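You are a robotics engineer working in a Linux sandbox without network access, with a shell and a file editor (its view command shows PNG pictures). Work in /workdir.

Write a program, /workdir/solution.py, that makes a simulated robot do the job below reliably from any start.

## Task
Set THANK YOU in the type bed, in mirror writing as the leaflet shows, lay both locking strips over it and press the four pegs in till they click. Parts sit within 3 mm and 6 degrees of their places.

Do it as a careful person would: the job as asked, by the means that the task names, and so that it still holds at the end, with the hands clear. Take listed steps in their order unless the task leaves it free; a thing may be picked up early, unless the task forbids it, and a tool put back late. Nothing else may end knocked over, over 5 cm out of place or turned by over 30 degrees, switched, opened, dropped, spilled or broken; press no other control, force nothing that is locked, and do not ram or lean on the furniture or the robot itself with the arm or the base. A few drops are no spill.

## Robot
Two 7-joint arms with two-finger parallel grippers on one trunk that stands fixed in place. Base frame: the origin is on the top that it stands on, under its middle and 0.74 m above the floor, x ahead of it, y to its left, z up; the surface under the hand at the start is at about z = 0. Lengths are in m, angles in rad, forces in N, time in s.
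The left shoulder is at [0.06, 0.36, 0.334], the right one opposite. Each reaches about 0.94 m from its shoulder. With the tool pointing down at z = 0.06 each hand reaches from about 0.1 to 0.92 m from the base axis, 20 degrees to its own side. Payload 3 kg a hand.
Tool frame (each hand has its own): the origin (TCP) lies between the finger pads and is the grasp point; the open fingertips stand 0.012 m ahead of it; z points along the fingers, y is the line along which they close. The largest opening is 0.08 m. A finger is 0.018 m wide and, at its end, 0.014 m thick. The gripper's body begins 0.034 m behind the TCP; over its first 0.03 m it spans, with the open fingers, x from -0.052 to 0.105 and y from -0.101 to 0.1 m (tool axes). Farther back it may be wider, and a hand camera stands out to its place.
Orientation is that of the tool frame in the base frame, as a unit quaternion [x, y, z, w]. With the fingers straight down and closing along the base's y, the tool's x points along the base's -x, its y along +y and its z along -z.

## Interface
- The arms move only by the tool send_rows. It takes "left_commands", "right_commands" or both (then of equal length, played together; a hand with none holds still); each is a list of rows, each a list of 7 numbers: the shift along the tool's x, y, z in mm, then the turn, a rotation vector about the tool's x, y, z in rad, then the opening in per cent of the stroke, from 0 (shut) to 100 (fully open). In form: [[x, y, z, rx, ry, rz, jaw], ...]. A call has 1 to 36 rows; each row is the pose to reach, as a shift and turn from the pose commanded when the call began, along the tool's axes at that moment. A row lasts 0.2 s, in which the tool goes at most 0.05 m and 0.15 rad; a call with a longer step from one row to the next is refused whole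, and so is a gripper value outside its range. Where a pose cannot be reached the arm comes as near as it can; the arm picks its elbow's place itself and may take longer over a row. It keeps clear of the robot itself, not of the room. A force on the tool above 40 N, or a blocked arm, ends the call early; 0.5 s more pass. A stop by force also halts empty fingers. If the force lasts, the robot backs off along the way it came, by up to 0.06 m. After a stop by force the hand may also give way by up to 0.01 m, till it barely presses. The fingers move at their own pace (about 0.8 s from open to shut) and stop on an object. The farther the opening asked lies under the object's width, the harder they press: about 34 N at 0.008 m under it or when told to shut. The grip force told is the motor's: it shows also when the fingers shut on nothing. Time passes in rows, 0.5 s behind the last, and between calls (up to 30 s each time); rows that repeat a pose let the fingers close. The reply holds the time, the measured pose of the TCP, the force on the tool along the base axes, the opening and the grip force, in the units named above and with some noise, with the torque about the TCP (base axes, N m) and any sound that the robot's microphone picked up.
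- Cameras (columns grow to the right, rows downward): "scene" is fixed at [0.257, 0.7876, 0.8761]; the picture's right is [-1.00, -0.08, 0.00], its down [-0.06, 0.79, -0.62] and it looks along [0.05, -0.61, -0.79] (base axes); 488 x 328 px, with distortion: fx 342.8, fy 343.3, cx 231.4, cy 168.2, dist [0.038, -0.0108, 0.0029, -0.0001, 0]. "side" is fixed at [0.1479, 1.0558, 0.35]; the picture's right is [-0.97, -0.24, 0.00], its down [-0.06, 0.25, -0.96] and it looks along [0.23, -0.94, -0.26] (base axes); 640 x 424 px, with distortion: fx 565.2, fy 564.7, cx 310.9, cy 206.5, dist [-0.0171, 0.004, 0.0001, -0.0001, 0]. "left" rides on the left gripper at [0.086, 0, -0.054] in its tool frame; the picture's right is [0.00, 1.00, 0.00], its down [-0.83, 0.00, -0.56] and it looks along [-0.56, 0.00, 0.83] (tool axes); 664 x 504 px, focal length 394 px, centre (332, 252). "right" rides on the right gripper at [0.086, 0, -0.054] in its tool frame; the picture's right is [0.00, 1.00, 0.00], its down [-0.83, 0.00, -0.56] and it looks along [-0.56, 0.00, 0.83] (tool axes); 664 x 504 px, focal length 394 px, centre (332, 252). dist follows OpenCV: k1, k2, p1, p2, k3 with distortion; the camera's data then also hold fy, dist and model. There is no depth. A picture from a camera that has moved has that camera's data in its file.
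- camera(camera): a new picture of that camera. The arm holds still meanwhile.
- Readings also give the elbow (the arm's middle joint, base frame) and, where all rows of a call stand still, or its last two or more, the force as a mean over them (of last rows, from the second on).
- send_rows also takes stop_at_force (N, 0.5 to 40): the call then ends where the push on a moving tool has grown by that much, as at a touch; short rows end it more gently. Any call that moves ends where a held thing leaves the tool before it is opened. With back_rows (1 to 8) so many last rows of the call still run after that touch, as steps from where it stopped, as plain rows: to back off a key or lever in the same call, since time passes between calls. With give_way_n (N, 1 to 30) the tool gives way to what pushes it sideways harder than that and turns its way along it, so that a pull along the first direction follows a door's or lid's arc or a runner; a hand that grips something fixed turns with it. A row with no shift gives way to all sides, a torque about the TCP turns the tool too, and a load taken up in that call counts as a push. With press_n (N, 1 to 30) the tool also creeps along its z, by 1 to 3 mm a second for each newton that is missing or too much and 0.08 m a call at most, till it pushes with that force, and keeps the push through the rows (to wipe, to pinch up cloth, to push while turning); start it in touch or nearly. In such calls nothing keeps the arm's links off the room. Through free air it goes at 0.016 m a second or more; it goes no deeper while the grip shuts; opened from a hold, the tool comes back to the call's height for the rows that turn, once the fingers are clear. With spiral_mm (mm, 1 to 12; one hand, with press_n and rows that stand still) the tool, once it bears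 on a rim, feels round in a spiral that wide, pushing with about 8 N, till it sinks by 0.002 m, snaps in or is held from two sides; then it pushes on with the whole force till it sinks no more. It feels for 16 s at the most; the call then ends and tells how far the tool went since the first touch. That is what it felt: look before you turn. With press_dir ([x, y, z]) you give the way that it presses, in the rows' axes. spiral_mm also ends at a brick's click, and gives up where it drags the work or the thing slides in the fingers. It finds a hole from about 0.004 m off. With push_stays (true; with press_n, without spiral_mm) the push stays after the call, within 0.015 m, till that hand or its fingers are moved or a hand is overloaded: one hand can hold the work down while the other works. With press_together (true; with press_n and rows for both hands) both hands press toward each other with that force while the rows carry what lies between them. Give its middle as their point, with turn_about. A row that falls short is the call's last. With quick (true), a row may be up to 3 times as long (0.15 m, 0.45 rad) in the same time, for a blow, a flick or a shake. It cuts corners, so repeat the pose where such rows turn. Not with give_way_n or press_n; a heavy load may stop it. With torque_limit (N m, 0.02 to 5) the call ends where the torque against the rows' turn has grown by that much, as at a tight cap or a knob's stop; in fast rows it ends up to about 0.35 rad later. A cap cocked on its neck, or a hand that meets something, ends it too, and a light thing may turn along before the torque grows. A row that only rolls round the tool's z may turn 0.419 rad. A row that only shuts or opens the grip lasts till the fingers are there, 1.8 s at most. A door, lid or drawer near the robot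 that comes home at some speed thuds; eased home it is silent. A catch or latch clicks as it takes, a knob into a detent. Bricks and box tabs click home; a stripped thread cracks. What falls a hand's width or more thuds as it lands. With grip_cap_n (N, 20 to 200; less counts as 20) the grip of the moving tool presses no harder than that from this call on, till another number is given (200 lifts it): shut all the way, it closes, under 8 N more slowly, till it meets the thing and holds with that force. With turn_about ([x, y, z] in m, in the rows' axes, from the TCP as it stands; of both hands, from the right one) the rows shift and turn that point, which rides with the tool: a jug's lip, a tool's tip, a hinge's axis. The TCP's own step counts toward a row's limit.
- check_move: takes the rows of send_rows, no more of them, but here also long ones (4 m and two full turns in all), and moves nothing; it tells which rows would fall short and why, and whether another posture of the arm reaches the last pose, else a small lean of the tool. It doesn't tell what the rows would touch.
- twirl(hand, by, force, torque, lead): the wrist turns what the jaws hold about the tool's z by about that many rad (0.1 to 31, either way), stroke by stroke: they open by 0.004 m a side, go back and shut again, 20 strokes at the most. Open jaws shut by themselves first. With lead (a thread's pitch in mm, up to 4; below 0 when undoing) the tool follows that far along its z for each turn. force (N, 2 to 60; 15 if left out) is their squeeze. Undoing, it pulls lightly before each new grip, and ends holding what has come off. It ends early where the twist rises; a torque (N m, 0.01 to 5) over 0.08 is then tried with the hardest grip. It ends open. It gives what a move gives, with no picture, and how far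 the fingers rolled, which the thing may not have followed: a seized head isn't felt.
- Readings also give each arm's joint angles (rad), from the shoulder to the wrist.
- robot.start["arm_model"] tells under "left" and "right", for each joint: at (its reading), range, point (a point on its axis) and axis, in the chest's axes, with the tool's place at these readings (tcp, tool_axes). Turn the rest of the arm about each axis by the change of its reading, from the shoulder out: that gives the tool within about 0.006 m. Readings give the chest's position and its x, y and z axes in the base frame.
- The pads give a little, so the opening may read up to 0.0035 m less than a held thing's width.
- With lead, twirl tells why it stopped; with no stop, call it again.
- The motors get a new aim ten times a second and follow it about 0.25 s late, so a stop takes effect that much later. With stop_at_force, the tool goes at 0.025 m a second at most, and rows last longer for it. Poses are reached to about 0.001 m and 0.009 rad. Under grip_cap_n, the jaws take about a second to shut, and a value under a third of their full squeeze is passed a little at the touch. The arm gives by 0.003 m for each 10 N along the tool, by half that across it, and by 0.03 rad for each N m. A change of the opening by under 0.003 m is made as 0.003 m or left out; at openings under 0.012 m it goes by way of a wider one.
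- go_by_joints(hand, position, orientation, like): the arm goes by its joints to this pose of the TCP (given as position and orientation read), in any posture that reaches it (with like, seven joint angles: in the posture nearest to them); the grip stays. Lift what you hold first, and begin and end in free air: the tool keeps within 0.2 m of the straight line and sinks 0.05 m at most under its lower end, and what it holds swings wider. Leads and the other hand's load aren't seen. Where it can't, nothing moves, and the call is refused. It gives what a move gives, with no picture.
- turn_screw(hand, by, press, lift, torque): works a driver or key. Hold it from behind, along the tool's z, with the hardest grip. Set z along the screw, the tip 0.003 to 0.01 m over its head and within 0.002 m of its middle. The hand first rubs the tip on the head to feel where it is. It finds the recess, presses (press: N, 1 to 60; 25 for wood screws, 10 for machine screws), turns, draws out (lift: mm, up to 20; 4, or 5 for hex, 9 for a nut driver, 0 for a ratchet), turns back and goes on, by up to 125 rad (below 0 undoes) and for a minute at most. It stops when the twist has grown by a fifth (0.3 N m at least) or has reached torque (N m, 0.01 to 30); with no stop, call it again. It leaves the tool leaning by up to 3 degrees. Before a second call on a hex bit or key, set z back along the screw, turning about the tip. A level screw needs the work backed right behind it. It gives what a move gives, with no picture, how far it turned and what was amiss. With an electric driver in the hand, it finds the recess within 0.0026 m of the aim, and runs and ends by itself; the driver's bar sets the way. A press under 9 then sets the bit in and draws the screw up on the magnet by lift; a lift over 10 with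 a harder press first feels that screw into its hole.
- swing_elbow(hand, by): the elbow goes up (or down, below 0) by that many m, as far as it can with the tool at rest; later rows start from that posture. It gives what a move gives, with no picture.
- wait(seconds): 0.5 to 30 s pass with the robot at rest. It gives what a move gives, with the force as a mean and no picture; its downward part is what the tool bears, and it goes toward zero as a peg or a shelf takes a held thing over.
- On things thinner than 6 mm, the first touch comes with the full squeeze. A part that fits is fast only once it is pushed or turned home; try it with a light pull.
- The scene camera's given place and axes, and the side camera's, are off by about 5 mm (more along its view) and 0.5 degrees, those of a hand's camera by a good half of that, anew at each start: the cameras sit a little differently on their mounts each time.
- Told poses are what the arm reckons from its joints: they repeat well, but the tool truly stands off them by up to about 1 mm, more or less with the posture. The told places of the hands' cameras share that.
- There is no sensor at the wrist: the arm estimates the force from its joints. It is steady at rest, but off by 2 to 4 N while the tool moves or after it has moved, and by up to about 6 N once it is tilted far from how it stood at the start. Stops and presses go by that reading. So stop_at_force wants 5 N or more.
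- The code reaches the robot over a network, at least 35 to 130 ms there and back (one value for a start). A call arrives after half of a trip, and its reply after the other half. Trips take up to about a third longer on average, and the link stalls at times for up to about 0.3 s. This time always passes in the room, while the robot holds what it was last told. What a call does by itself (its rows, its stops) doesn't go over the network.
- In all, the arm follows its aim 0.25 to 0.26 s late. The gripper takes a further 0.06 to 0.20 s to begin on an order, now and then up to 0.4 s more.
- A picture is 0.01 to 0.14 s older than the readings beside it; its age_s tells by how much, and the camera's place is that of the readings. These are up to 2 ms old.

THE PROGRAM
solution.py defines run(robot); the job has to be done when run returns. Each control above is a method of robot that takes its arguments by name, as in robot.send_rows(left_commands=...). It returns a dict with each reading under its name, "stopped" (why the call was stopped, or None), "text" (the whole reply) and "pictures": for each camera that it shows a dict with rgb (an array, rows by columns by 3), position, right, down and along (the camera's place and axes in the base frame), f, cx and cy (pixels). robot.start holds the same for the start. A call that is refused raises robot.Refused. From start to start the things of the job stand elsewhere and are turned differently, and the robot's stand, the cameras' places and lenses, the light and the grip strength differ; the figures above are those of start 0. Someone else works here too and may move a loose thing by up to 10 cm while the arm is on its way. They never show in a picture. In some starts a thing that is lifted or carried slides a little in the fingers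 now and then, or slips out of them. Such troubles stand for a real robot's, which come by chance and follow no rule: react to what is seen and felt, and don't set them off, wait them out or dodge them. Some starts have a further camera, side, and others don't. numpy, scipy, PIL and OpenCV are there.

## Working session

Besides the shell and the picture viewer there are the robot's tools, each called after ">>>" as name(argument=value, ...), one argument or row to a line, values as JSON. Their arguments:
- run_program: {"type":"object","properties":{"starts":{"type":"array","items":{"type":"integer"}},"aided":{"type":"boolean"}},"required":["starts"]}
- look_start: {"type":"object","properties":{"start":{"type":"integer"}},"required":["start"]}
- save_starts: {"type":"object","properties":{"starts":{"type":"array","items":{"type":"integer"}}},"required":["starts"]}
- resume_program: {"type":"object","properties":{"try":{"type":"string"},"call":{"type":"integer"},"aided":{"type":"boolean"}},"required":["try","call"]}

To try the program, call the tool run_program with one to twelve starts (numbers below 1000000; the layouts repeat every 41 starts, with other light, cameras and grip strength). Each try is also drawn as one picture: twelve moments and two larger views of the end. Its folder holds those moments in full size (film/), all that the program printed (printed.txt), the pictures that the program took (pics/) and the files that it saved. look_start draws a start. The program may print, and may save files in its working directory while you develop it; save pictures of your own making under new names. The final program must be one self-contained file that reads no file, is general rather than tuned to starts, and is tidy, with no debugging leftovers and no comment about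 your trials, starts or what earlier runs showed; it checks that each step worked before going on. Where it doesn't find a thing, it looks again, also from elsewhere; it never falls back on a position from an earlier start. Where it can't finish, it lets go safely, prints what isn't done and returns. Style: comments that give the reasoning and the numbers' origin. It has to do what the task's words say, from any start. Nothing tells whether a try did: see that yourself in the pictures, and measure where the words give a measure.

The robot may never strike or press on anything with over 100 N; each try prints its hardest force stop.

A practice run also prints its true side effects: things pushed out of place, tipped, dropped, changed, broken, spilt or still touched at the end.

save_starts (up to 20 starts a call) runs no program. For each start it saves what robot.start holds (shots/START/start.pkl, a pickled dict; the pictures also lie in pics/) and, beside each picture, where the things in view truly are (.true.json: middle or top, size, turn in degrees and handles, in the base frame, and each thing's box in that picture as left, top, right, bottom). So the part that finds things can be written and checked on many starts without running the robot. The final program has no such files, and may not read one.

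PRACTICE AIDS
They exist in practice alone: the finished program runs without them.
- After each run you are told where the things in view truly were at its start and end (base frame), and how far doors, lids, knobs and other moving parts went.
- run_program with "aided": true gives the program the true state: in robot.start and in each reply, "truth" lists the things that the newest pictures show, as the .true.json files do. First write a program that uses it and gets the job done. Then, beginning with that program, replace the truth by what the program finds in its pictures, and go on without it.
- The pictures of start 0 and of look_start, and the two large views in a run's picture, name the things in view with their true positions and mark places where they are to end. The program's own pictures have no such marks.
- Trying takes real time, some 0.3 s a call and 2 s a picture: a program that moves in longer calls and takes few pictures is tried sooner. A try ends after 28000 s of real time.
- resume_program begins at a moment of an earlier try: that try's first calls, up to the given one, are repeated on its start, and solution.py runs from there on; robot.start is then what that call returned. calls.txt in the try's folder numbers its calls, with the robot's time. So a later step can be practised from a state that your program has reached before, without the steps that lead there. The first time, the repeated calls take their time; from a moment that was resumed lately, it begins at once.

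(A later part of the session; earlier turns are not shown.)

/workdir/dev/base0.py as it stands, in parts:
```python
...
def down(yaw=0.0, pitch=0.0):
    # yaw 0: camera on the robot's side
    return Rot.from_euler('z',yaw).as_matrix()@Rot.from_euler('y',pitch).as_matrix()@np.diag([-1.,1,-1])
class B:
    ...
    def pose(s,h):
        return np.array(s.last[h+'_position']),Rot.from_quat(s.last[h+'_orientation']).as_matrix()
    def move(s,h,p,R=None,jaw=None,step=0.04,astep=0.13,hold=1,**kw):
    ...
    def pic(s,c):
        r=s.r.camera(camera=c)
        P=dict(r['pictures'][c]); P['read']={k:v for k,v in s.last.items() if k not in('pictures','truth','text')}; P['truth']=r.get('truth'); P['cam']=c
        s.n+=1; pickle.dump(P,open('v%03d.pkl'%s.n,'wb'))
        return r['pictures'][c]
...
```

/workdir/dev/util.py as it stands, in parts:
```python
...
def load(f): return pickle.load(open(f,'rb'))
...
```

```bash
cd /workdir && cat src/p2_arm.py && cat dev/base0.py dev/util.py dev/t2.py
```

```text
# ---------------------------------------------------------------- one arm

class Kinematics:
    """An arm's joints, from the robot's own arm model.

    The robot follows rows with the least joint motion, so the same rule predicts its posture.
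    """

    # Kept from the joints' ends, in rad; the elbow is close to its end in all near work.
    MARGIN = np.array([0.1, 0.1, 0.1, 0.03, 0.1, 0.1, 0.08])

    def __init__(self, model, chest):
        self.zero = np.array(model["at"])
        self.low, self.high = np.array(model["range"]).T + [self.MARGIN, -self.MARGIN]
        self.points = apply(chest, model["point"])
        self.axes = np.array(model["axis"]) @ chest[:3, :3].T
        self.axes /= np.linalg.norm(self.axes, axis=1, keepdims=True)
        self.cross = np.array([np.cross(np.eye(3), axis) for axis in self.axes])
        self.tool = shift(*model["tcp"])
        self.tool[:3, :3] = Rotation.from_matrix(np.array(model["tool_axes"]).T).as_matrix()
        self.tool = chest @ self.tool
        self.shoulder = self.points[0]
        # The left arm's readings count the other way round the upright axes.
        self.sense = np.sign(self.axes[0, 2])

    def forward(self, joints):
        """The tool's pose, and a point and the direction of each joint's axis."""
        change = (joints - self.zero)[:, None, None]
        links = np.tile(np.eye(4), (8, 1, 1))
        links[1:, :3, :3] += (np.sin(change) * self.cross
                              + (1 - np.cos(change)) * (self.cross @ self.cross))
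        links[1:, :3, 3] = self.points - (links[1:, :3, :3] @ self.points[..., None])[..., 0]
        for k in range(2, 8):
            links[k] = links[k - 1] @ links[k]
        points = (links[:7, :3, :3] @ self.points[..., None])[..., 0] + links[:7, :3, 3]
        axes = (links[:7, :3, :3] @ self.axes[..., None])[..., 0]
        return links[7] @ self.tool, points, axes

    def step_to(self, joints, goal):
        """Joints for a nearby pose, or None."""
        for _ in range(8):
            pose, points, axes = self.forward(joints)
            error = np.concatenate([goal[:3, 3] - pose[:3, 3],
                                    cv2.Rodrigues(goal[:3, :3] @ pose[:3, :3].T)[0][:, 0]])
            if np.abs(error).max() < 5e-4:
                return joints
            jacobian = np.vstack([np.cross(axes, pose[:3, 3] - points).T, axes.T])
            step = jacobian.T @ np.linalg.solve(jacobian @ jacobian.T + 1e-4 * np.eye(6), error)
            joints = joints + step / max(1.0, np.abs(step).max() / 0.5)
        return None

    def allowed(self, joints, slack=0.0):
        # Under 0.75 rad at the elbow the arm is nearly stretched and no longer exact.
        return (joints is not None and joints[3] > 0.75
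                and (joints > self.low - slack).all() and (joints < self.high + slack).all())

    def polar(self, pose, joints=None):
        """Bearing, radius and height from the shoulder, twist against the bearing, pitch, roll.
        The twist is counted as the last joint has it, so moving in these terms never winds
        the wrist past its end."""
        x, y = pose[:2, 3] - self.shoulder[:2]
        bearing = np.arctan2(y, x)
        yaw, pitch, roll = tool_angles(pose)
        wrist = (self.low[6] + self.high[6]) / 2 if joints is None else joints[6]
        twist = wrap(yaw - bearing + self.sense * wrist) - self.sense * wrist
        return np.array([bearing, np.hypot(x, y), pose[2, 3], twist, pitch, roll])

    def from_polar(self, polar):
        bearing, radius, height, twist, pitch, roll = polar
        x, y = self.shoulder[:2] + radius * np.array([np.cos(bearing), np.sin(bearing)])
        return tool_pose((x, y, height), bearing + twist, pitch, roll)

    def sweep(self, a, b, coarse=1.0):
        """Poses from polar place a (left out) to b, each within one row of the last."""
        change = b - a
        length = np.linalg.norm([change[0] * max(a[1], b[1]), change[1], change[2]])
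        angle = np.linalg.norm([change[0] + change[3], change[4]]) + abs(change[5])
        count = int(np.ceil(max(length / 0.035 / coarse, angle / 0.13 / coarse, 1)))
        return [self.from_polar(a + change * k / count) for k in range(1, count + 1)]

    def posture(self, goal):
        """Joints for this pose with the elbow upright, or None."""
        end = self.polar(goal)
        # A half-bent arm at the goal's bearing and twist is near every working posture.
        joints = np.array([self.sense * end[0], 0, 0, 2.3, 0, 0.84, -self.sense * end[3]])
        for pose in self.sweep(self.polar(self.forward(joints)[0], joints), end, coarse=3):
            joints = self.step_to(joints, pose)
            if joints is None:
                return None
        return joints if self.allowed(joints) else None

    def link_spheres(self, joints):
        """Spheres round the shoulder and upper arm (the first 5), the elbow and the forearm."""
        _, points, axes = self.forward(joints)
        shoulder, upper, elbow, wrist = points[1], points[2], points[3], points[5]
        centres = [shoulder + s * axes[1] for s in (-0.07, 0.07)]
        centres += [shoulder + s * (upper - shoulder) for s in (0.25, 0.5, 0.75)]
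        centres += [elbow + s * axes[3] for s in (-0.06, 0.06)]
        centres += [wrist + s * self.sense * axes[4] * -1 for s in (0.1, 0.2, 0.3)]
        centres += [wrist + s * axes[5] for s in (-0.03, 0.03, 0.075)]
        return np.c_[centres, np.full(len(centres), 0.06)]


class Arm:
    """Commands one arm and keeps track of what it was told and what it holds."""

    def __init__(self, job, side):
        self.job, self.side = job, side
        start = job.robot.start
        chest = shift(*start["chest position"])
        chest[:3, :3] = np.array(start["chest axes"]).T
        self.model = Kinematics(start["arm_model"][side], chest)
        self.commanded = self.pose
        self.opening = self.width
        self.mount = np.eye(4)   # the camera's true place, seen from its told place
        self.bed = None          # the bed's pose as this arm reckons it
        self.held = None         # the part in the fingers
        self.in_hand = None      # and its pose in the tool frame

    def read(self, name):
        return np.array(self.job.reply[f"{self.side}_{name}"], float)

    @property
    def pose(self):
        pose = shift(*self.read("position"))
        pose[:3, :3] = Rotation.from_quat(self.read("orientation")).as_matrix()
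        return pose

    @property
    def joints(self):
        return self.read("joint angles")

    @property
    def width(self):
        return float(self.read("grip_width"))

    def spheres(self):
        """The whole arm as it stands, grown by a margin, as an obstacle for the other one."""
        links = self.model.link_spheres(self.joints) + [0, 0, 0, 0.015]
        return np.vstack([links, moved_spheres(self.pose, hand_spheres(self.width))])

    def rows(self, poses):
        origin = inverse(self.commanded)
        jaw = float(np.clip(self.opening / 0.08 * 100, 0, 100))
        return [[*map(float, to_twist(origin @ pose) * [1e3, 1e3, 1e3, 1, 1, 1]), jaw]
                for pose in poses]

    def send(self, poses, **options):
        """Run through these poses, one a row. Returns why the arm stopped early, or None."""
        # 20 rows turn less than half a turn, so their rotation vectors do not flip.
        for first in range(0, len(poses), 20):
            batch = poses[first:first + 20]
            stopped = self.job.call("send_rows", **{f"{self.side}_commands": self.rows(batch)},
                                    **options)["stopped"]
            self.commanded = batch[-1]
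            if stopped or "press_n" in options:
                self.commanded = self.pose
            if stopped:
                return stopped
        return None

    def move(self, goal, step=0.03, **options):
        """Straight to the goal, and one row more to settle."""
        return self.send(between(self.commanded, goal, step) + [goal], **options)

    def set_jaw(self, opening, **options):
        self.opening = opening
        self.send([self.commanded] * 2, **options)

    def look(self):
        picture = self.job.robot.camera(camera=self.side)["pictures"][self.side]
        return View(picture, self)
import numpy as np, cv2, pickle, json
from scipy.spatial.transform import Rotation as Rot
def down(yaw=0.0, pitch=0.0):
    # yaw 0: camera on the robot's side
    return Rot.from_euler('z',yaw).as_matrix()@Rot.from_euler('y',pitch).as_matrix()@np.diag([-1.,1,-1])
class B:
    def __init__(s,robot):
        s.r=robot; s.last=robot.start; s.jaw={'left':100,'right':100}; s.n=0
        s.cmd={h:s.pose(h) for h in ('left','right')}
    def pose(s,h):
        return np.array(s.last[h+'_position']),Rot.from_quat(s.last[h+'_orientation']).as_matrix()
    def move(s,h,p,R=None,jaw=None,step=0.04,astep=0.13,hold=1,**kw):
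        p=np.array(p,float)
        if R is None: R=s.cmd[h][1]
        if jaw is not None: s.jaw[h]=jaw
        while True:
            p0,R0=s.cmd[h]
            d=R0.T@(p-p0); rv=Rot.from_matrix(R0.T@R).as_rotvec()
            n=max(1,int(np.ceil(max(np.linalg.norm(d)/step,np.linalg.norm(rv)/astep))))
            m=min(n,36-hold)
            rows=[[*(d*1000*k/n),*(rv*k/n),s.jaw[h]] for k in range(1,m+1)]
            rows+= [rows[-1]]*hold
            s.last=s.r.send_rows(**{h+'_commands':[[float(v) for v in r] for r in rows]},**kw)
            s.cmd[h]=(p0+R0@d*m/n,R0@Rot.from_rotvec(rv*m/n).as_matrix())
            if s.last['stopped']:
                print('STOP',s.last['stopped']); s.cmd[h]=s.pose(h); break
            if m==n: break
        q,Q=s.pose(h)
        print('move',h,p.round(4),'err',((q-p)*1000).round(1),np.round(Rot.from_matrix(Q.T@R).magnitude(),4),'q',s.last[h+'_joint angles'],'F',s.last[h+'_contact_force'],'w',s.last[h+'_grip_width'],'t',s.last['time_s'])
        return s.last
    def pic(s,c):
        r=s.r.camera(camera=c)
        P=dict(r['pictures'][c]); P['read']={k:v for k,v in s.last.items() if k not in('pictures','truth','text')}; P['truth']=r.get('truth'); P['cam']=c
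        s.n+=1; pickle.dump(P,open('v%03d.pkl'%s.n,'wb'))
        return r['pictures'][c]
    def camat(s,h,target,dist,yaw=0.0,pitch=None):
        # camera looks along tool (-0.56,0,0.83)
        R=down(yaw,0.598 if pitch is None else pitch)
        along=R@np.array([-0.5633,0,0.8263])
        p=np.array(target)-along*dist-R@np.array([0.086,0,-0.054])
        s.move(h,p,R); return s.pic(h)
import pickle,numpy as np,cv2
from scipy.spatial.transform import Rotation as Rot
def load(f): return pickle.load(open(f,'rb'))
def proj(P,X):
    d=np.asarray(X,float)-P['position']; z=d@P['along']
    return np.stack([P['cx']+P['f']*(d@P['right'])/z,P['cy']+P['f']*(d@P['down'])/z],-1)
def rect(P,O,U,V,ur,vr,res,grid=0.01):
    u=np.arange(ur[0],ur[1],res); v=np.arange(vr[0],vr[1],res)
    X=np.array(O)+u[None,:,None]*np.array(U)+v[:,None,None]*np.array(V)
    m=(proj(P,X)-0.5).astype(np.float32)
    im=cv2.remap(np.ascontiguousarray(P['rgb'][...,::-1]),m[...,0],m[...,1],cv2.INTER_CUBIC)
    if grid:
        o=im.copy()
        for g in np.arange(np.ceil(ur[0]/grid),ur[1]/grid):
            x=int(round((g*grid-ur[0])/res)); cv2.line(o,(x,0),(x,9999),(255,255,0),1); cv2.putText(im,'%d'%round(g*grid*1000),(x+1,10),0,0.35,(255,0,0),1)
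        for g in np.arange(np.ceil(vr[0]/grid),vr[1]/grid):
            y=int(round((g*grid-vr[0])/res)); cv2.line(o,(0,y),(9999,y),(255,255,0),1); cv2.putText(im,'%d'%round(g*grid*1000),(1,y-1),0,0.35,(255,0,0),1)
        im=cv2.addWeighted(im,0.7,o,0.3,0)
    return im
import pickle,time
exec(open('src/p1_geometry.py').read()+open('src/p2_arm.py').read())
S=pickle.load(open('shots/0/start.pkl','rb'))
class J: pass
j=J(); j.robot=J(); j.robot.start=S; j.reply=S
np.set_printoptions(precision=3,suppress=True,linewidth=150)
for side in SIDES:
    a=Arm(j,side); m=a.model; print(side,m.sense,m.polar(a.pose,a.joints)); print(m.link_spheres(a.joints)); print(m.forward(a.joints)[2])
    t=time.time()
    sg=1 if side=='left' else -1
    for p,y,pi in [((0.3,0.1*sg,0.04),-sg*np.pi/2,0),((0.4,0,0.12),-sg*np.pi/2,-np.pi/4),((0.4,0,0.25),-sg*np.pi/2,-np.pi/2),((0.35,0.36*sg,0.7),0,0),((0.3,0.36*sg,0.03),0,0),((0.34,0.36*sg,0.03),0,0),((0.1,-0.25*sg,0.03),-sg,0)]:
        print(p,m.posture(tool_pose(p,y,pi)))
    print(time.time()-t)
```

View /workdir/start0/pics/000_scene.png

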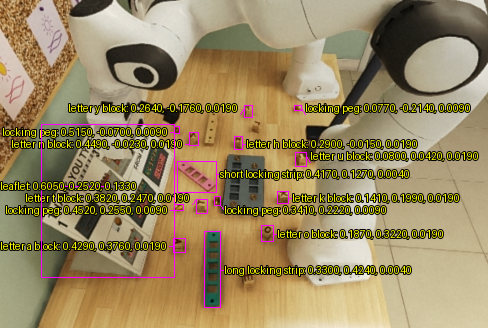

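```bash
cd /workdir && cat dev/mont.py && python dev/mont.py pics/m.png 3 0.8 0 runs/007_start0/v001.pkl runs/007_start0/v005.pkl runs/007_start0/v009.pkl runs/007_start0/v011.pkl runs/007_start0/v013.pkl runs/007_start0/v015.pkl runs/007_start0/v016.pkl runs/007_start0/v020.pkl runs/007_start0/v026.pkl; cat summ.py; cat dev/ba2.py; cat dev/ba.py
```

```text
import sys,cv2,numpy as np
# mont.py out cols scale rot files...
out,cols,sc,rot=sys.argv[1],int(sys.argv[2]),float(sys.argv[3]),int(sys.argv[4])
ims=[]
for f in sys.argv[5:]:
    i=cv2.imread(f)
    if rot: i=i[::-1,::-1]
    i=cv2.resize(i,None,fx=sc,fy=sc,interpolation=cv2.INTER_CUBIC if sc>1 else cv2.INTER_AREA)
    cv2.putText(i,f.split('/')[-1][:-4],(3,14),0,0.5,(255,0,255),1)
    ims.append(i)
h=max(i.shape[0] for i in ims); w=max(i.shape[1] for i in ims)
ims=[np.pad(i,((0,h-i.shape[0]),(0,w-i.shape[1]),(0,0))) for i in ims]
while len(ims)%cols: ims.append(ims[0]*0)
cv2.imwrite(out,np.vstack([np.hstack(ims[k:k+cols]) for k in range(0,len(ims),cols)]))
import json,glob,sys
for s in range(40):
    T={}
    for f in glob.glob(f'shots/{s}/pics/*.true.json'):
        for t in json.load(open(f))['things']:
            T[(t['name'],tuple(t.get('centre',t.get('top',[]))))]=t
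    print(s,'; '.join(f"{k[0].replace('letter ','').replace(' block','').replace('locking ','')} {k[1][0]:.2f},{k[1][1]:.2f}"+(f" t{t['tilt']}" if t.get('tilt') else '') for k,t in sorted(T.items())))
from ba import *
V=[load('runs/007_start0/v%03d.pkl'%i) for i in range(1,11)]
names='x y yaw z pitch w l row zr hole ro ri W Ltop Lbot'.split()
def model(p):
    x,y,yaw,z,pitch,w,l,row,zr,hole,ro,ri,W,Lt,Lb=p[:15]
    L=[]
    for i in range(-2,3): L+=rectpts(i*pitch,row/2,w,l,z)
    for i in range(-1,2): L+=rectpts(i*pitch,-row/2,w,l,z)
    n1=len(cat(L)[0])
    for cx,cy in[(2*pitch+hole,row/2),(-2*pitch-hole,row/2),(pitch+hole,-row/2),(-pitch-hole,-row/2)]:
        L+=circ(cx,cy,ro,zr)+circ(cx,cy,ri,zr,8)
    n2=len(cat(L)[0])
    L+=rectpts(0,(Lt-Lb)/2,W,Lt+Lb,z,8)
    return (*place(*cat(L),x,y,yaw),n1,n2)
p=np.array([0.258,0.153,-np.pi/2+0.008,0.022,0.03,0.025,0.029,0.058,0.026,0.031,0.01,0.0045,0.21,0.06,0.06]+[0.]*7)
# per view coarse 2D start
off=[]
for P in V:
    best=None; X,T,n1,n2=model(p)
    g=cv2.GaussianBlur(P['rgb'].astype(np.float32).mean(2),(0,0),1); gx=cv2.Sobel(g,5,1,0); gy=cv2.Sobel(g,5,0,1)
    for dx in np.arange(-8,8.1,0.5)*1e-3:
        for dy in np.arange(-8,8.1,0.5)*1e-3:
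            u=proj(P,X[:n1]+[dx,dy,0]); t=proj(P,X[:n1]+T[:n1]*1e-4+[dx,dy,0])-u; t/=np.linalg.norm(t,axis=1)[:,None]
            i=np.clip((u-0.5).round().astype(int),0,[663,503]); s=(gx[i[:,1],i[:,0]]*-t[:,1]+gy[i[:,1],i[:,0]]*t[:,0]).sum()
            if best is None or s>best[0]: best=(s,dx,dy)
    off.append(np.array([best[1],best[2],0]))
print(np.round(np.array(off)*1000,1).T)
for it in range(6):
    X,T,n1,n2=model(p); M=[]
    for P,o in zip(V,off):
        Q=corr(P,p[15:]); u,n,ok=measure(Q,X+(o if it==0 else 0),T,3 if it<3 else 2)
        if it==0: ok[n1:]=False
        M.append((u,n,ok))
    p0=p.copy()
    def res(p,split=False):
        X=model(p)[0]; r=[]
        for P,(u,n,ok) in zip(V,M):
            r.append((((proj(corr(P,p[15:]),X)-u)*n).sum(1))[ok])
        if split: return r
        return np.concatenate(r+[(p-p0)*10])
    p=least_squares(res,p,loss='soft_l1',f_scale=0.4,x_scale=1e-3).x
    print({k:round(v*1000,2) for k,v in zip(names,p)},(p[15:]*1000).round(2),[round(float(np.median(np.abs(r))),2) for r in res(p,True)])
np.save('dev/cal7.npy',p)
# per view residual pose
for P,(u,n,ok) in zip(V,M):
    X=model(p)[0]; Q=corr(P,p[15:])
    f=lambda d:(((proj(Q,X+d)-u)*n).sum(1))[ok]
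    r=least_squares(f,np.zeros(3),loss='soft_l1',f_scale=0.4,x_scale=1e-3); print((r.x*1000).round(2),np.median(np.abs(r.fun)).round(2))
import sys; sys.path.insert(0,'/workdir/dev')
from util import *
from scipy.optimize import least_squares
from scipy.ndimage import map_coordinates, gaussian_filter1d
def corr(P,c):
    """apply mount correction c (shift in cam axes, rotvec in cam axes)"""
    C=np.array([P['right'],P['down'],P['along']]).T
    u,_,vt=np.linalg.svd(C); C=u@vt
    Q=dict(P); Q['position']=P['position']+C@c[:3]; C=C@Rot.from_rotvec(c[3:6]).as_matrix()
    Q['right'],Q['down'],Q['along']=C.T
    if len(c)>6: Q['f']=P['f']*(1+c[6])
    return Q
def seg(a,b,n,m=0.15):
    t=np.linspace(m,1-m,n)[:,None]; a=np.array(a,float); b=np.array(b,float)
    return a+t*(b-a), np.tile((b-a)/np.linalg.norm(b-a),(n,1))
def rectpts(cx,cy,w,l,z,n=5):
    c=[(cx-w/2,cy-l/2,z),(cx+w/2,cy-l/2,z),(cx+w/2,cy+l/2,z),(cx-w/2,cy+l/2,z)]
    return [seg(c[i],c[(i+1)%4],n) for i in range(4)]
def circ(cx,cy,r,z,n=16):
    a=np.arange(n)*2*np.pi/n
    return [(np.c_[cx+r*np.cos(a),cy+r*np.sin(a),np.full(n,z)],np.c_[-np.sin(a),np.cos(a),np.zeros(n)])]
def cat(L): return np.vstack([l[0] for l in L]),np.vstack([l[1] for l in L])
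def place(X,T,x,y,yaw):
    R=Rot.from_euler('z',yaw).as_matrix(); return X@R.T+[x,y,0],T@R.T
def fingerfree(u):
    x=np.abs(u[:,0]-332)
    return (u[:,0]>8)&(u[:,0]<656)&(u[:,1]>8)&(u[:,1]<496)&~((x>130)&(u[:,1]>345))
def measure(P,X,T,reach,sign=0,chan=None):
    u=proj(P,X); t=proj(P,X+T*1e-4)-u; t/=np.linalg.norm(t,axis=1)[:,None]; n=np.c_[-t[:,1],t[:,0]]
    s=np.arange(-reach-2,reach+2.01,0.25)
    im=P['rgb'].astype(np.float32) if chan is None else chan(P['rgb'].astype(np.float32))[...,None]
    prof=0
    for o in(-1,0,1):
        g=(u[:,None]+s[None,:,None]*n[:,None]+o*t[:,None]-0.5).astype(np.float32)
        prof=prof+np.stack([map_coordinates(im[...,k],[g[...,1],g[...,0]],order=1) for k in range(im.shape[2])],-1)/3
    d=gaussian_filter1d(prof,2.5,axis=1,order=1)*4
    m=np.linalg.norm(d,axis=2) if not sign else sign*d.sum(2)
    m[:,:8]=0; m[:,-8:]=0
    k=m.argmax(1); i=np.arange(len(k)); k=np.clip(k,1,len(s)-2)
    a,b,c=m[i,k-1],m[i,k],m[i,k+1]
    off=s[k]+0.25*0.5*(a-c)/np.minimum(a-2*b+c,-1e-6)
    ok=(b>5)&(np.abs(s[k])<reach-0.1)&fingerfree(u)
    return u+off[:,None]*n,n,ok
if __name__=='__main__':
    V=[load('runs/007_start0/v%03d.pkl'%i) for i in range(1,11)]
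    names='x y yaw z pitch w l row'.split()
    def model(p):
        x,y,yaw,z,pitch,w,l,row=p[:8]
        L=[]
        for i in range(-2,3): L+=rectpts(i*pitch,row/2,w,l,z)
        for i in range(-1,2): L+=rectpts(i*pitch,-row/2,w,l,z)
        return place(*cat(L),x,y,yaw)
    p=np.array([0.258,0.107,-np.pi/2+0.012,0.02,0.03,0.025,0.029,0.058]+[0.]*7)
    ims=[rect(P,[0.26,0.107,0.02],[0,-1,0],[-1,0,0],(-0.13,0.13),(-0.08,0.08),0.0003) for P in (V[1],V[3],V[6],V[9])]
    cv2.imwrite('pics/a.png',np.vstack([np.hstack(ims[:2]),np.hstack(ims[2:])]))Traceback (most recent call last):
  File "/workdir/dev/mont.py", line 8, in <module>
    i=cv2.resize(i,None,fx=sc,fy=sc,interpolation=cv2.INTER_CUBIC if sc>1 else cv2.INTER_AREA)
cv2.error: OpenCV(4.12.0) /io/opencv/modules/imgproc/src/resize.cpp:4208: error: (-215:Assertion failed) !ssize.empty() in function 'resize'
```

View /workdir/pics/m.png

```text
The path /workdir/pics/m.png does not exist. Please provide a valid path.
```

```bash
cd /workdir && cat > dev/mont.py <<'E'
import sys,cv2,numpy as np,pickle
# mont.py out cols scale rot files...
out,cols,sc,rot=sys.argv[1],int(sys.argv[2]),float(sys.argv[3]),int(sys.argv[4])
ims=[]
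for f in sys.argv[5:]:
    i=np.ascontiguousarray(pickle.load(open(f,'rb'))['rgb'][...,::-1]) if f.endswith('pkl') else cv2.imread(f)
    if rot: i=i[::-1,::-1]
    i=cv2.resize(i,None,fx=sc,fy=sc,interpolation=cv2.INTER_CUBIC if sc>1 else cv2.INTER_AREA)
    cv2.putText(i,f.split('/')[-1][:-4],(3,14),0,0.5,(255,0,255),1)
    ims.append(i)
h=max(i.shape[0] for i in ims); w=max(i.shape[1] for i in ims)
ims=[np.pad(i,((0,h-i.shape[0]),(0,w-i.shape[1]),(0,0))) for i in ims]
while len(ims)%cols: ims.append(ims[0]*0)
cv2.imwrite(out,np.vstack([np.hstack(ims[k:k+cols]) for k in range(0,len(ims),cols)]))
E
R=runs/007_start0; python dev/mont.py pics/m.png 3 0.8 0 $R/v001.pkl $R/v005.pkl $R/v009.pkl $R/v011.pkl $R/v013.pkl $R/v015.pkl $R/v016.pkl $R/v020.pkl $R/v026.pkl; ls runs/005_start0 runs/006_start0
```

```text
runs/005_start0:
calls.txt
film
film.png
pics
printed.txt
solution.py

runs/006_start0:
calls.txt
film
film.png
pics
printed.txt
solution.py
v001.pkl
v002.pkl
v003.pkl
v004.pkl
v005.pkl
v006.pkl
v007.pkl
v008.pkl
v009.pkl
v010.pkl
v011.pkl
v012.pkl
```

View /workdir/pics/m.png

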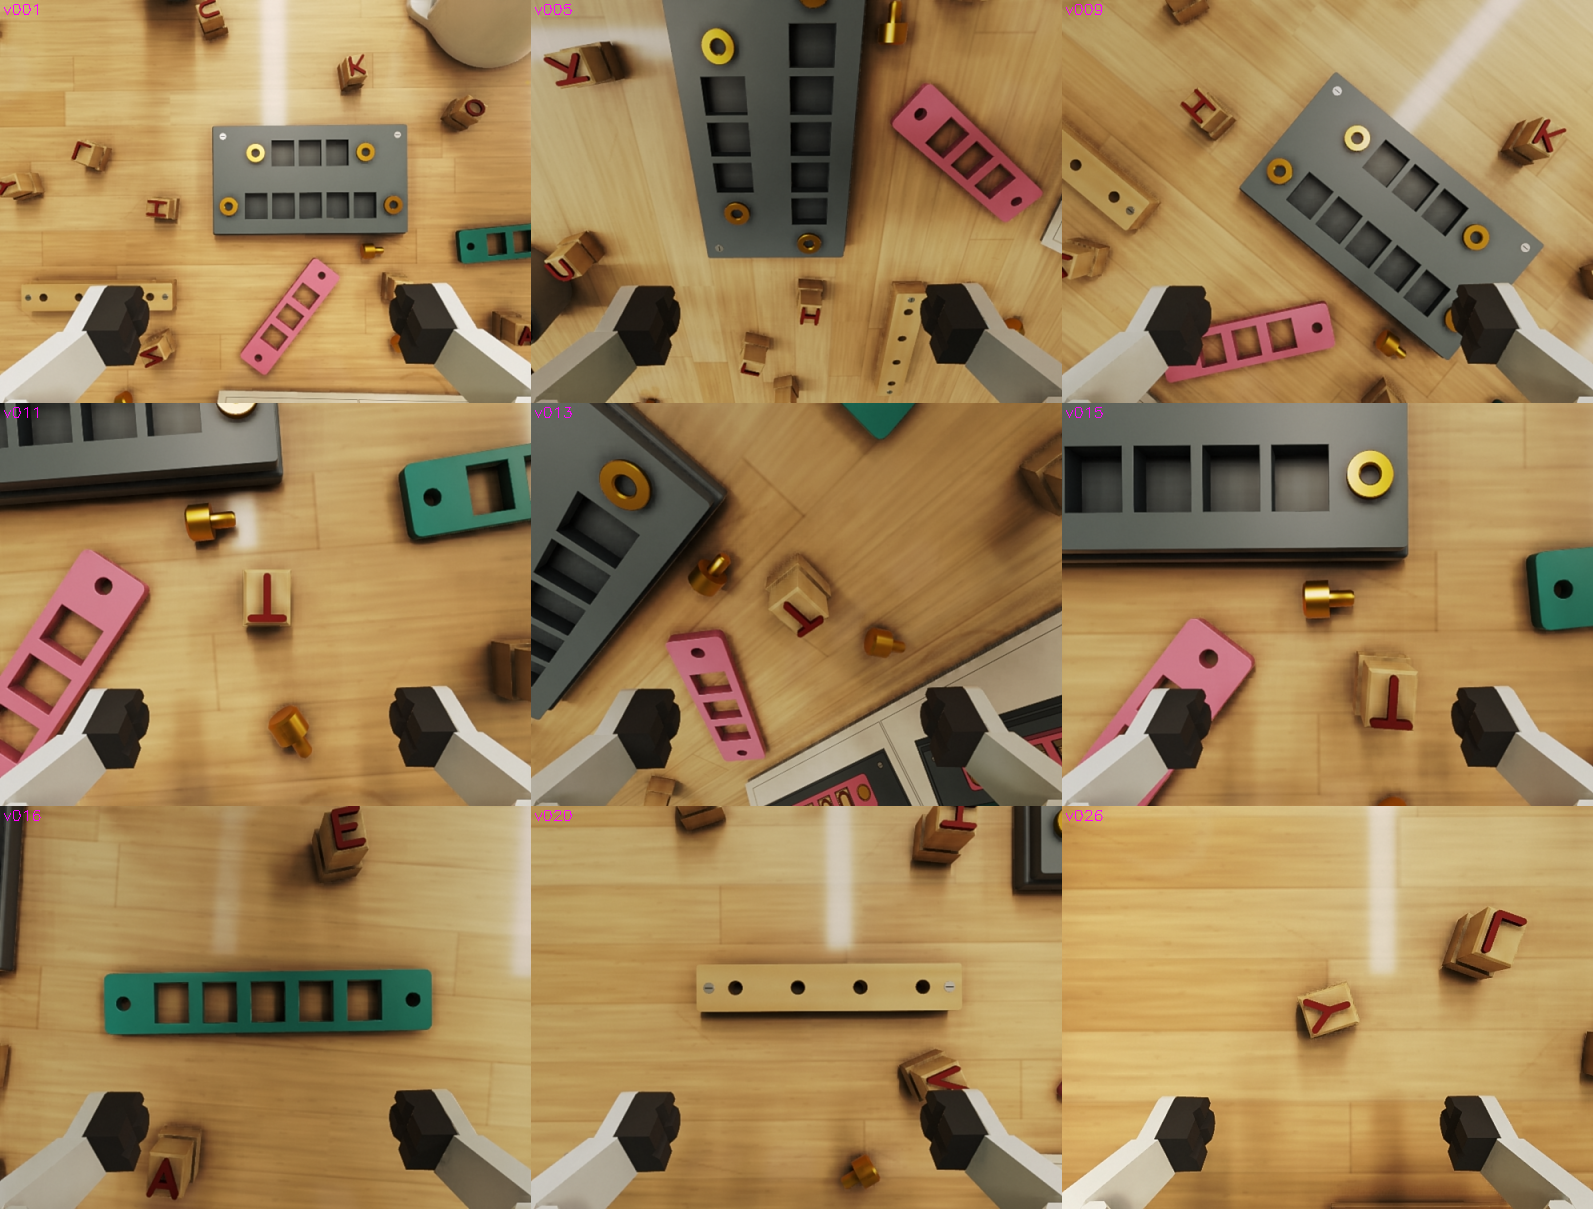

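```bash
cd /workdir && python - <<'E'
import pickle,numpy as np
P=pickle.load(open('runs/007_start0/v001.pkl','rb'))
for t in P['truth']: print(t)
print(np.load('dev/cal7.npy').round(5))
P=pickle.load(open('runs/007_start0/v016.pkl','rb'))
for t in P['truth']: print(t)
E
cat solution.py | tail -40; head -30 runs/007_start0/calls.txt
```

```text
{'name': 'letter t block', 'centre': [0.382, 0.247, 0.019], 'size': [0.024, 0.028, 0.037], 'yaw': -94.0, 'tilt': 0, 'foot_top_z': [0.0, 0.037]}
{'name': 'letter h block', 'centre': [0.29, -0.015, 0.019], 'size': [0.024, 0.028, 0.037], 'yaw': 174.0, 'tilt': 0, 'foot_top_z': [0.0, 0.037]}
{'name': 'letter a block', 'centre': [0.429, 0.376, 0.019], 'size': [0.024, 0.028, 0.037], 'yaw': 89.0, 'tilt': 0, 'foot_top_z': [0.0, 0.037]}
{'name': 'letter n block', 'centre': [0.449, -0.023, 0.019], 'size': [0.024, 0.028, 0.037], 'yaw': 23.0, 'tilt': 0, 'foot_top_z': [0.0, 0.037]}
{'name': 'letter k block', 'centre': [0.141, 0.199, 0.019], 'size': [0.024, 0.028, 0.037], 'yaw': -81.0, 'tilt': 0, 'foot_top_z': [0.0, 0.037]}
{'name': 'long locking strip', 'centre': [0.33, 0.424, 0.004], 'size': [0.204, 0.038, 0.008], 'yaw': 95.0, 'tilt': 0, 'foot_top_z': [0.0, 0.008]}
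{'name': 'letter y block', 'centre': [0.264, -0.176, 0.019], 'size': [0.024, 0.028, 0.037], 'yaw': -162.0, 'tilt': 0, 'foot_top_z': [0.0, 0.037]}
{'name': 'letter o block', 'centre': [0.187, 0.322, 0.019], 'size': [0.024, 0.028, 0.037], 'yaw': -32.0, 'tilt': 0, 'foot_top_z': [0.0, 0.037]}
{'name': 'letter u block', 'centre': [0.08, 0.042, 0.019], 'size': [0.024, 0.028, 0.037], 'yaw': 19.0, 'tilt': 0, 'foot_top_z': [0.0, 0.037]}
{'name': 'short locking strip', 'centre': [0.417, 0.127, 0.004], 'size': [0.144, 0.038, 0.008], 'yaw': -38.0, 'tilt': 0, 'foot_top_z': [0.0, 0.008]}
{'name': 'locking peg', 'centre': [0.452, 0.255, 0.009], 'size': [0.018, 0.018, 0.024], 'yaw': 30.0, 'tilt': 90, 'foot_top_z': [0.0, 0.018]}
{'name': 'locking peg', 'centre': [0.341, 0.222, 0.009], 'size': [0.018, 0.018, 0.024], 'yaw': 92.0, 'tilt': 90, 'foot_top_z': [0.0, 0.018]}
{'name': 'locking peg', 'centre': [0.077, -0.214, 0.009], 'size': [0.018, 0.018, 0.024], 'yaw': 158.0, 'tilt': 90, 'foot_top_z': [0.0, 0.018]}
{'name': 'locking peg', 'centre': [0.515, -0.07, 0.009], 'size': [0.018, 0.018, 0.024], 'yaw': -60.0, 'tilt': 90, 'foot_top_z': [0.0, 0.018]}
{'name': 'carton of blank cards', 'centre': [0.64, -0.47, 0.035], 'size': [0.16, 0.115, 0.07], 'yaw': -83.0, 'tilt': 0, 'foot_top_z': [0.0, 0.07]}
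{'name': 'letter l block', 'centre': [0.23, -0.095, 0.019], 'size': [0.024, 0.028, 0.037], 'yaw': -110.0, 'tilt': 0, 'foot_top_z': [0.0, 0.037]}
[ 2.60200e-01  1.50950e-01 -1.56573e+00  2.28100e-02  3.01000e-02
  2.50600e-02  2.89700e-02  5.82200e-02  2.64500e-02  3.01400e-02
  9.87000e-03  4.67000e-03  2.14840e-01  5.96800e-02  5.97200e-02
 -5.10000e-04  2.86000e-03  5.80000e-04 -5.23000e-03 -3.31000e-03
  2.63000e-03 -2.42000e-03]
{'name': 'letter t block', 'centre': [0.382, 0.247, 0.019], 'size': [0.024, 0.028, 0.037], 'yaw': -94.0, 'tilt': 0, 'foot_top_z': [0.0, 0.037]}
{'name': 'letter h block', 'centre': [0.29, -0.015, 0.019], 'size': [0.024, 0.028, 0.037], 'yaw': 174.0, 'tilt': 0, 'foot_top_z': [0.0, 0.037]}
{'name': 'letter a block', 'centre': [0.429, 0.376, 0.019], 'size': [0.024, 0.028, 0.037], 'yaw': 89.0, 'tilt': 0, 'foot_top_z': [0.0, 0.037]}
{'name': 'letter n block', 'centre': [0.449, -0.023, 0.019], 'size': [0.024, 0.028, 0.037], 'yaw': 23.0, 'tilt': 0, 'foot_top_z': [0.0, 0.037]}
{'name': 'letter k block', 'centre': [0.141, 0.199, 0.019], 'size': [0.024, 0.028, 0.037], 'yaw': -81.0, 'tilt': 0, 'foot_top_z': [0.0, 0.037]}
{'name': 'long locking strip', 'centre': [0.33, 0.424, 0.004], 'size': [0.204, 0.038, 0.008], 'yaw': 95.0, 'tilt': 0, 'foot_top_z': [0.0, 0.008]}
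{'name': 'letter y block', 'centre': [0.264, -0.176, 0.019], 'size': [0.024, 0.028, 0.037], 'yaw': -162.0, 'tilt': 0, 'foot_top_z': [0.0, 0.037]}
{'name': 'letter o block', 'centre': [0.187, 0.322, 0.019], 'size': [0.024, 0.028, 0.037], 'yaw': -32.0, 'tilt': 0, 'foot_top_z': [0.0, 0.037]}
{'name': 'letter u block', 'centre': [0.08, 0.042, 0.019], 'size': [0.024, 0.028, 0.037], 'yaw': 19.0, 'tilt': 0, 'foot_top_z': [0.0, 0.037]}
{'name': 'short locking strip', 'centre': [0.417, 0.127, 0.004], 'size': [0.144, 0.038, 0.008], 'yaw': -38.0, 'tilt': 0, 'foot_top_z': [0.0, 0.008]}
{'name': 'locking peg', 'centre': [0.452, 0.255, 0.009], 'size': [0.018, 0.018, 0.024], 'yaw': 30.0, 'tilt': 90, 'foot_top_z': [0.0, 0.018]}
{'name': 'locking peg', 'centre': [0.341, 0.222, 0.009], 'size': [0.018, 0.018, 0.024], 'yaw': 92.0, 'tilt': 90, 'foot_top_z': [0.0, 0.018]}
{'name': 'locking peg', 'centre': [0.077, -0.214, 0.009], 'size': [0.018, 0.018, 0.024], 'yaw': 158.0, 'tilt': 90, 'foot_top_z': [0.0, 0.018]}
{'name': 'locking peg', 'centre': [0.515, -0.07, 0.009], 'size': [0.018, 0.018, 0.024], 'yaw': -60.0, 'tilt': 90, 'foot_top_z': [0.0, 0.018]}
{'name': 'letter e block', 'centre': [0.235, 0.46, 0.019], 'size': [0.024, 0.028, 0.037], 'yaw': -75.0, 'tilt': 0, 'foot_top_z': [0.0, 0.037]}
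{'name': 'leaflet', 'centre': [0.605, 0.252, 0.133], 'size': [0.42, 0.193, 0.265], 'yaw': -91.0, 'tilt': 0, 'foot_top_z': [0.0, 0.265]}
        q,Q=s.pose(h)
        print('move',h,p.round(4),'err',((q-p)*1000).round(1),np.round(Rot.from_matrix(Q.T@R).magnitude(),4),'q',s.last[h+'_joint angles'],'F',s.last[h+'_contact_force'],'w',s.last[h+'_grip_width'],'t',s.last['time_s'])
        return s.last
    def pic(s,c):
        r=s.r.camera(camera=c)
        P=dict(r['pictures'][c]); P['read']={k:v for k,v in s.last.items() if k not in('pictures','truth','text')}; P['truth']=r.get('truth'); P['cam']=c
        s.n+=1; pickle.dump(P,open('v%03d.pkl'%s.n,'wb'))
        return r['pictures'][c]
    def camat(s,h,target,dist,yaw=0.0,pitch=None):
        # camera looks along tool (-0.56,0,0.83)
        R=down(yaw,0.598 if pitch is None else pitch)
        along=R@np.array([-0.5633,0,0.8263])
        p=np.array(target)-along*dist-R@np.array([0.086,0,-0.054])
        s.move(h,p,R); return s.pic(h)
def run(robot):
    b=B(robot)
    b.move('right',[0.45,-0.45,0.3],down(0))
    b.move('left',[0.35,0.2,0.3],down(0))
    c=[0.28,0.103,0.02]
    for yaw,pitch,d in [(0,0.598,0.35),(0,0.598,0.22),(-0.8,0.598,0.22),(-1.57,0.598,0.25),(-1.57,0.1,0.25),(-0.8,0.0,0.22),(0,0.05,0.22),(0.7,0.2,0.25),(0.7,0.598,0.25),(0,0.9,0.25)]:
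        b.camat('left',c,d,yaw,pitch)
    b.move('left',[0.35,0.2,0.16],down(0))
    # block T, peg
    for tgt,yaw,pitch,d in [([0.382,0.247,0.02],-0.07,0.598,0.15),([0.382,0.247,0.02],-0.07,0.0,0.17),([0.382,0.247,0.02],-0.8,0.0,0.17),([0.382,0.247,0.02],-1.64,0.0,0.17),
                     ([0.341,0.222,0.01],0,0.598,0.15),([0.33,0.424,0.004],0.08,0.598,0.2),([0.33,0.424,0.004],-0.8,0.3,0.22),([0.417,0.127,0.004],0,0.598,0.17),([0.417,0.127,0.004],0,0.0,0.19),
                     ([0.40,-0.11,0.02],0,0.598,0.2),([0.40,-0.11,0.02],0,0.0,0.2)]:
        b.camat('left',tgt,d,yaw,pitch)
    b.move('left',[0.35,0.2,0.16],down(0))
    b.camat('left',[0.429,0.376,0.035],0.14,0,0.598)
    b.camat('left',[0.449,-0.023,0.035],0.14,0,0.598)
    b.camat('left',[0.29,-0.015,0.035],0.14,0,0.598)
    b.camat('left',[0.23,-0.095,0.035],0.14,0,0.598)
    b.move('left',[0.35,0.4,0.25],down(0))
    b.move('right',[0.35,-0.1,0.25],down(0))
    b.camat('right',[0.264,-0.176,0.035],0.14,0,0.598)
    b.camat('right',[0.141,0.199,0.035],0.18,0,0.9)
    b.move('right',[0.3,0.1,0.2],down(0))
    b.camat('right',[0.08,0.042,0.035],0.2,0,1.1)
    b.move('right',[0.3,0.1,0.3],down(0))
    b.camat('right',[0.05,0.0,0.05],0.35,0,1.2)
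1 2.0 s send_rows
2 3.7 s send_rows
3 5.5 s send_rows
4 5.6 s camera
5 7.1 s send_rows
6 7.2 s camera
7 9.4 s send_rows
8 9.4 s camera
9 11.4 s send_rows
10 11.5 s camera
11 13.0 s send_rows
12 13.1 s camera
13 15.1 s send_rows
14 15.2 s camera
15 17.4 s send_rows
16 17.4 s camera
17 19.4 s send_rows
18 19.4 s camera
19 21.0 s send_rows
20 21.1 s camera
21 23.1 s send_rows
22 23.1 s camera
23 25.3 s send_rows
24 27.1 s send_rows
25 27.1 s camera
26 28.9 s send_rows
27 29.0 s camera
28 30.9 s send_rows
29 31.0 s camera
30 33.2 s send_rows
```

```bash
cd /workdir && cp dev/base0.py solution.py && cat >> solution.py <<'E'
def run(robot):
    b=B(robot)
    b.move('right',[0.45,-0.45,0.3],down(0))
    y=np.radians(-94)
    b.move('left',[0.382,0.247,0.2],down(y))
    b.move('left',[0.382,0.247,0.075],down(y),jaw=45); b.pic('left')
    b.move('left',[0.382,0.247,0.030],down(y),step=0.015)
    b.move('left',[0.382,0.247,0.030],down(y),jaw=0,hold=2); print(b.last['text']); b.pic('left')
    b.move('left',[0.382,0.247,0.09],down(y)); b.pic('left')
    by=-1.56573; Rb=Rot.from_euler('z',by).as_matrix(); o=np.array([0.2602,0.15095,0])
    at=lambda x,y,z:o+Rb@np.array([0.06+x*1e-3,0.029+y*1e-3,z])
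    b.move('left',at(0,0,0.09),down(by)); b.pic('left')
    b.move('left',at(0,0,0.066),down(by)); b.pic('left')
    b.move('left',at(0,0,0.058),down(by)); b.pic('left')
    for dx,dy in [(0,0),(0.5,0),(-0.5,0),(1,0),(-1,0),(1.5,0),(-1.5,0),(2.2,0),(-2.2,0),(0,0.6),(0,-0.6),(0,1.2),(0,-1.2),(0,2),(0,-2)]:
        print('=====',dx,dy)
        b.move('left',at(dx,dy,0.058),down(by))
        b.move('left',at(dx,dy,0.036),down(by),step=0.004,stop_at_force=8)
        p=Rb.T@(b.pose('left')[0]-at(0,0,0)); print('RESULT',dx,dy,(p*1000).round(2),b.last['left_contact_force'])
        q=b.pose('left')[0].copy(); q[2]=0.058
        b.move('left',q,down(by),step=0.01)
    b.move('left',at(0,0,0.066),down(by)); b.pic('left')
    b.move('left',at(2.5,-2,0.055),down(by))
    b.last=robot.send_rows(left_commands=[[0,0,0,0,0,0,0]]*5,press_n=10,spiral_mm=4); print(b.last['text'])
    b.cmd['left']=b.pose('left')
    print((Rb.T@(b.pose('left')[0]-at(0,0,0))*1000).round(2)); b.pic('left')
    b.move('left',b.pose('left')[0],jaw=40,hold=3)
    b.move('left',at(0,0,0.1),down(by)); b.pic('left')
E
```

```text
(no output)
```

>>> run_program(
  starts=[0],
  aided=true,
)

```text
start 0: the program ran to its end; ended at 78 s after 68 calls; force stops 0; side effects: none; picture: runs/008_start0/film.png
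truly, at the start (base frame, m): letter t block middle [0.382, 0.247, 0.019], turned -94.0 degrees; letter h block middle [0.29, -0.015, 0.019], turned 174.0 degrees; letter a block middle [0.429, 0.376, 0.019], turned 89.0 degrees; letter n block middle [0.449, -0.023, 0.019], turned 23.0 degrees; letter k block middle [0.141, 0.199, 0.019], turned -81.0 degrees; long locking strip middle [0.33, 0.424, 0.004], turned 95.0 degrees; letter y block middle [0.264, -0.176, 0.019], turned -162.0 degrees; letter o block middle [0.187, 0.322, 0.019], turned -32.0 degrees; letter u block middle [0.08, 0.042, 0.019], turned 19.0 degrees; short locking strip middle [0.417, 0.127, 0.004], turned -38.0 degrees; locking peg middle [0.452, 0.255, 0.009], turned 30.0 degrees; locking peg middle [0.341, 0.222, 0.009], turned 92.0 degrees; locking peg middle [0.077, -0.214, 0.009], turned 158.0 degrees; locking peg middle [0.515, -0.07, 0.009], turned -60.0 degrees; leaflet middle [0.605, 0.252, 0.133], turned -91.0 degrees; carton of blank cards middle [0.64, -0.47, 0.035], turned -83.0 degrees
truly, at the end (base frame, m): letter t block middle [0.289, 0.09, 0.031], turned -90.0 degrees; letter h block middle [0.29, -0.015, 0.019], turned 174.0 degrees; letter a block middle [0.429, 0.376, 0.019], turned 89.0 degrees; letter n block middle [0.449, -0.023, 0.019], turned 23.0 degrees; letter k block middle [0.141, 0.199, 0.019], turned -81.0 degrees; long locking strip middle [0.33, 0.424, 0.004], turned 95.0 degrees; letter y block middle [0.264, -0.176, 0.019], turned -162.0 degrees; letter o block middle [0.187, 0.322, 0.019], turned -32.0 degrees; letter u block middle [0.08, 0.042, 0.019], turned 19.0 degrees; short locking strip middle [0.417, 0.127, 0.004], turned -38.0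 degrees; locking peg middle [0.452, 0.255, 0.009], turned 30.0 degrees; locking peg middle [0.341, 0.222, 0.009], turned 92.0 degrees; locking peg middle [0.515, -0.07, 0.009], turned -60.0 degrees; letter l block middle [0.23, -0.095, 0.019], turned -110.0 degrees; carton of blank cards middle [0.64, -0.47, 0.035], turned -83.0 degrees; leaflet middle [0.605, 0.252, 0.133], turned -91.0 degrees
912 0.058 ] err [ 1.   0.3 -0.1] 0.0058 q [0.679, 0.159, 0.136, 2.841, -0.173, 0.147, -0.585] F [-0.4, -2.2, -1.3] w 0.0233 t 64.2
===== 0 -2
move left [0.2875 0.0911 0.058 ] err [ 1.1  0.  -0.2] 0.0058 q [0.686, 0.155, 0.136, 2.847, -0.175, 0.141, -0.576] F [0.2, -2.1, -0.3] w 0.0233 t 65.1
STOP stopped in row 7 (left hand): the force on the tool changed by as much as was asked; the commanded pose now lies on the row's line, as far along as the tool got
move left [0.2875 0.0911 0.036 ] err [ 0.9 -0.2  4.5] 0.0068 q [0.714, 0.229, 0.096, 2.827, -0.22, 0.093, -0.545] F [-0.3, -1.5, 0.9] w 0.0233 t 67.0
RESULT 0 -2 [ 0.19 -1.1  40.5 ] [-0.3, -1.5, 0.9]
move left [0.2884 0.0909 0.058 ] err [0.  0.1 0.3] 0.0068 q [0.654, 0.154, 0.168, 2.845, -0.164, 0.148, -0.588] F [0.5, -0.4, 0.0] w 0.0233 t 68.2
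move left [0.2895 0.0911 0.066 ] err [-0.3  0.4 -0.5] 0.0068 q [0.634, 0.126, 0.194, 2.85, -0.131, 0.175, -0.616] F [-0.9, -0.8, -0.8] w 0.0233 t 69.2
move left [0.2875 0.0886 0.055 ] err [-0.2 -0.1  0.1] 0.0068 q [0.665, 0.169, 0.161, 2.838, -0.182, 0.141, -0.569] F [0.2, -1.1, -0.4] w 0.0233 t 70.2
time_s: 75.4
left_position: [0.2885, 0.0908, 0.0405]
left_orientation: [0.709, 0.705, 0.001, 0.001]
left_contact_force: [0.8, -1.7, -0.3]
left_mean force: [1.59, 1.12, 6.63]
left_ft_torque: [0.15, -0.04, 0.28]
left_grip_width: 0.0233
left_grasp_force: 33.7
left_joint angles: [0.714, 0.229, 0.091, 2.827, -0.25, 0.087, -0.525]
left_elbow: [0.17, 0.2551, 0.6228]
right_position: [0.4503, -0.45, 0.3003]
right_orientation: [0.0, 1.0, 0.0, 0.0]
right_contact_force: [-1.7, 1.7, 1.1]
right_mean force: [-1.77, 1.68, 1.3]
right_ft_torque: [-0.15, -0.03, -0.17]
right_grip_width: 0.08
right_grasp_force: 0.1
right_joint angles: [-0.087, -0.415, -0.136, 2.583, -0.066, 0.97, -0.175]
right_elbow: [0.0071, -0.367, 0.656]
left joints allow a turn about the tool's z of: [3.84, -3.665]
the left tool went since the first touch: [0.0006, 0.0018, -0.0087]
chest position: [0.0002, -0.0, 0.3341]
chest axes: [[1.0, 0.0, 0.0], [0.0, 1.0, 0.0], [0.0, 0.0, 1.0]]
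stopped in row 5 (left hand): it sank and bears again, or is held from two sides; the commanded pose is now the measured one
[ 0.29 -1.01 40.5 ]
move left [0.2885 0.0908 0.0405] err [ 0.   0.  -0.1] 0.002 q [0.716, 0.23, 0.089, 2.827, -0.25, 0.087, -0.527] F [-0.3, -1.1, 0.5] w 0.0323 t 77.0
move left [0.2895 0.0911 0.1   ] err [-0.7  0.   0. ] 0.0036 q [0.585, -0.019, 0.286, 2.871, 0.016, 0.291, -0.712] F [-0.5, -2.5, -1.0] w 0.0323 t 78.2
```

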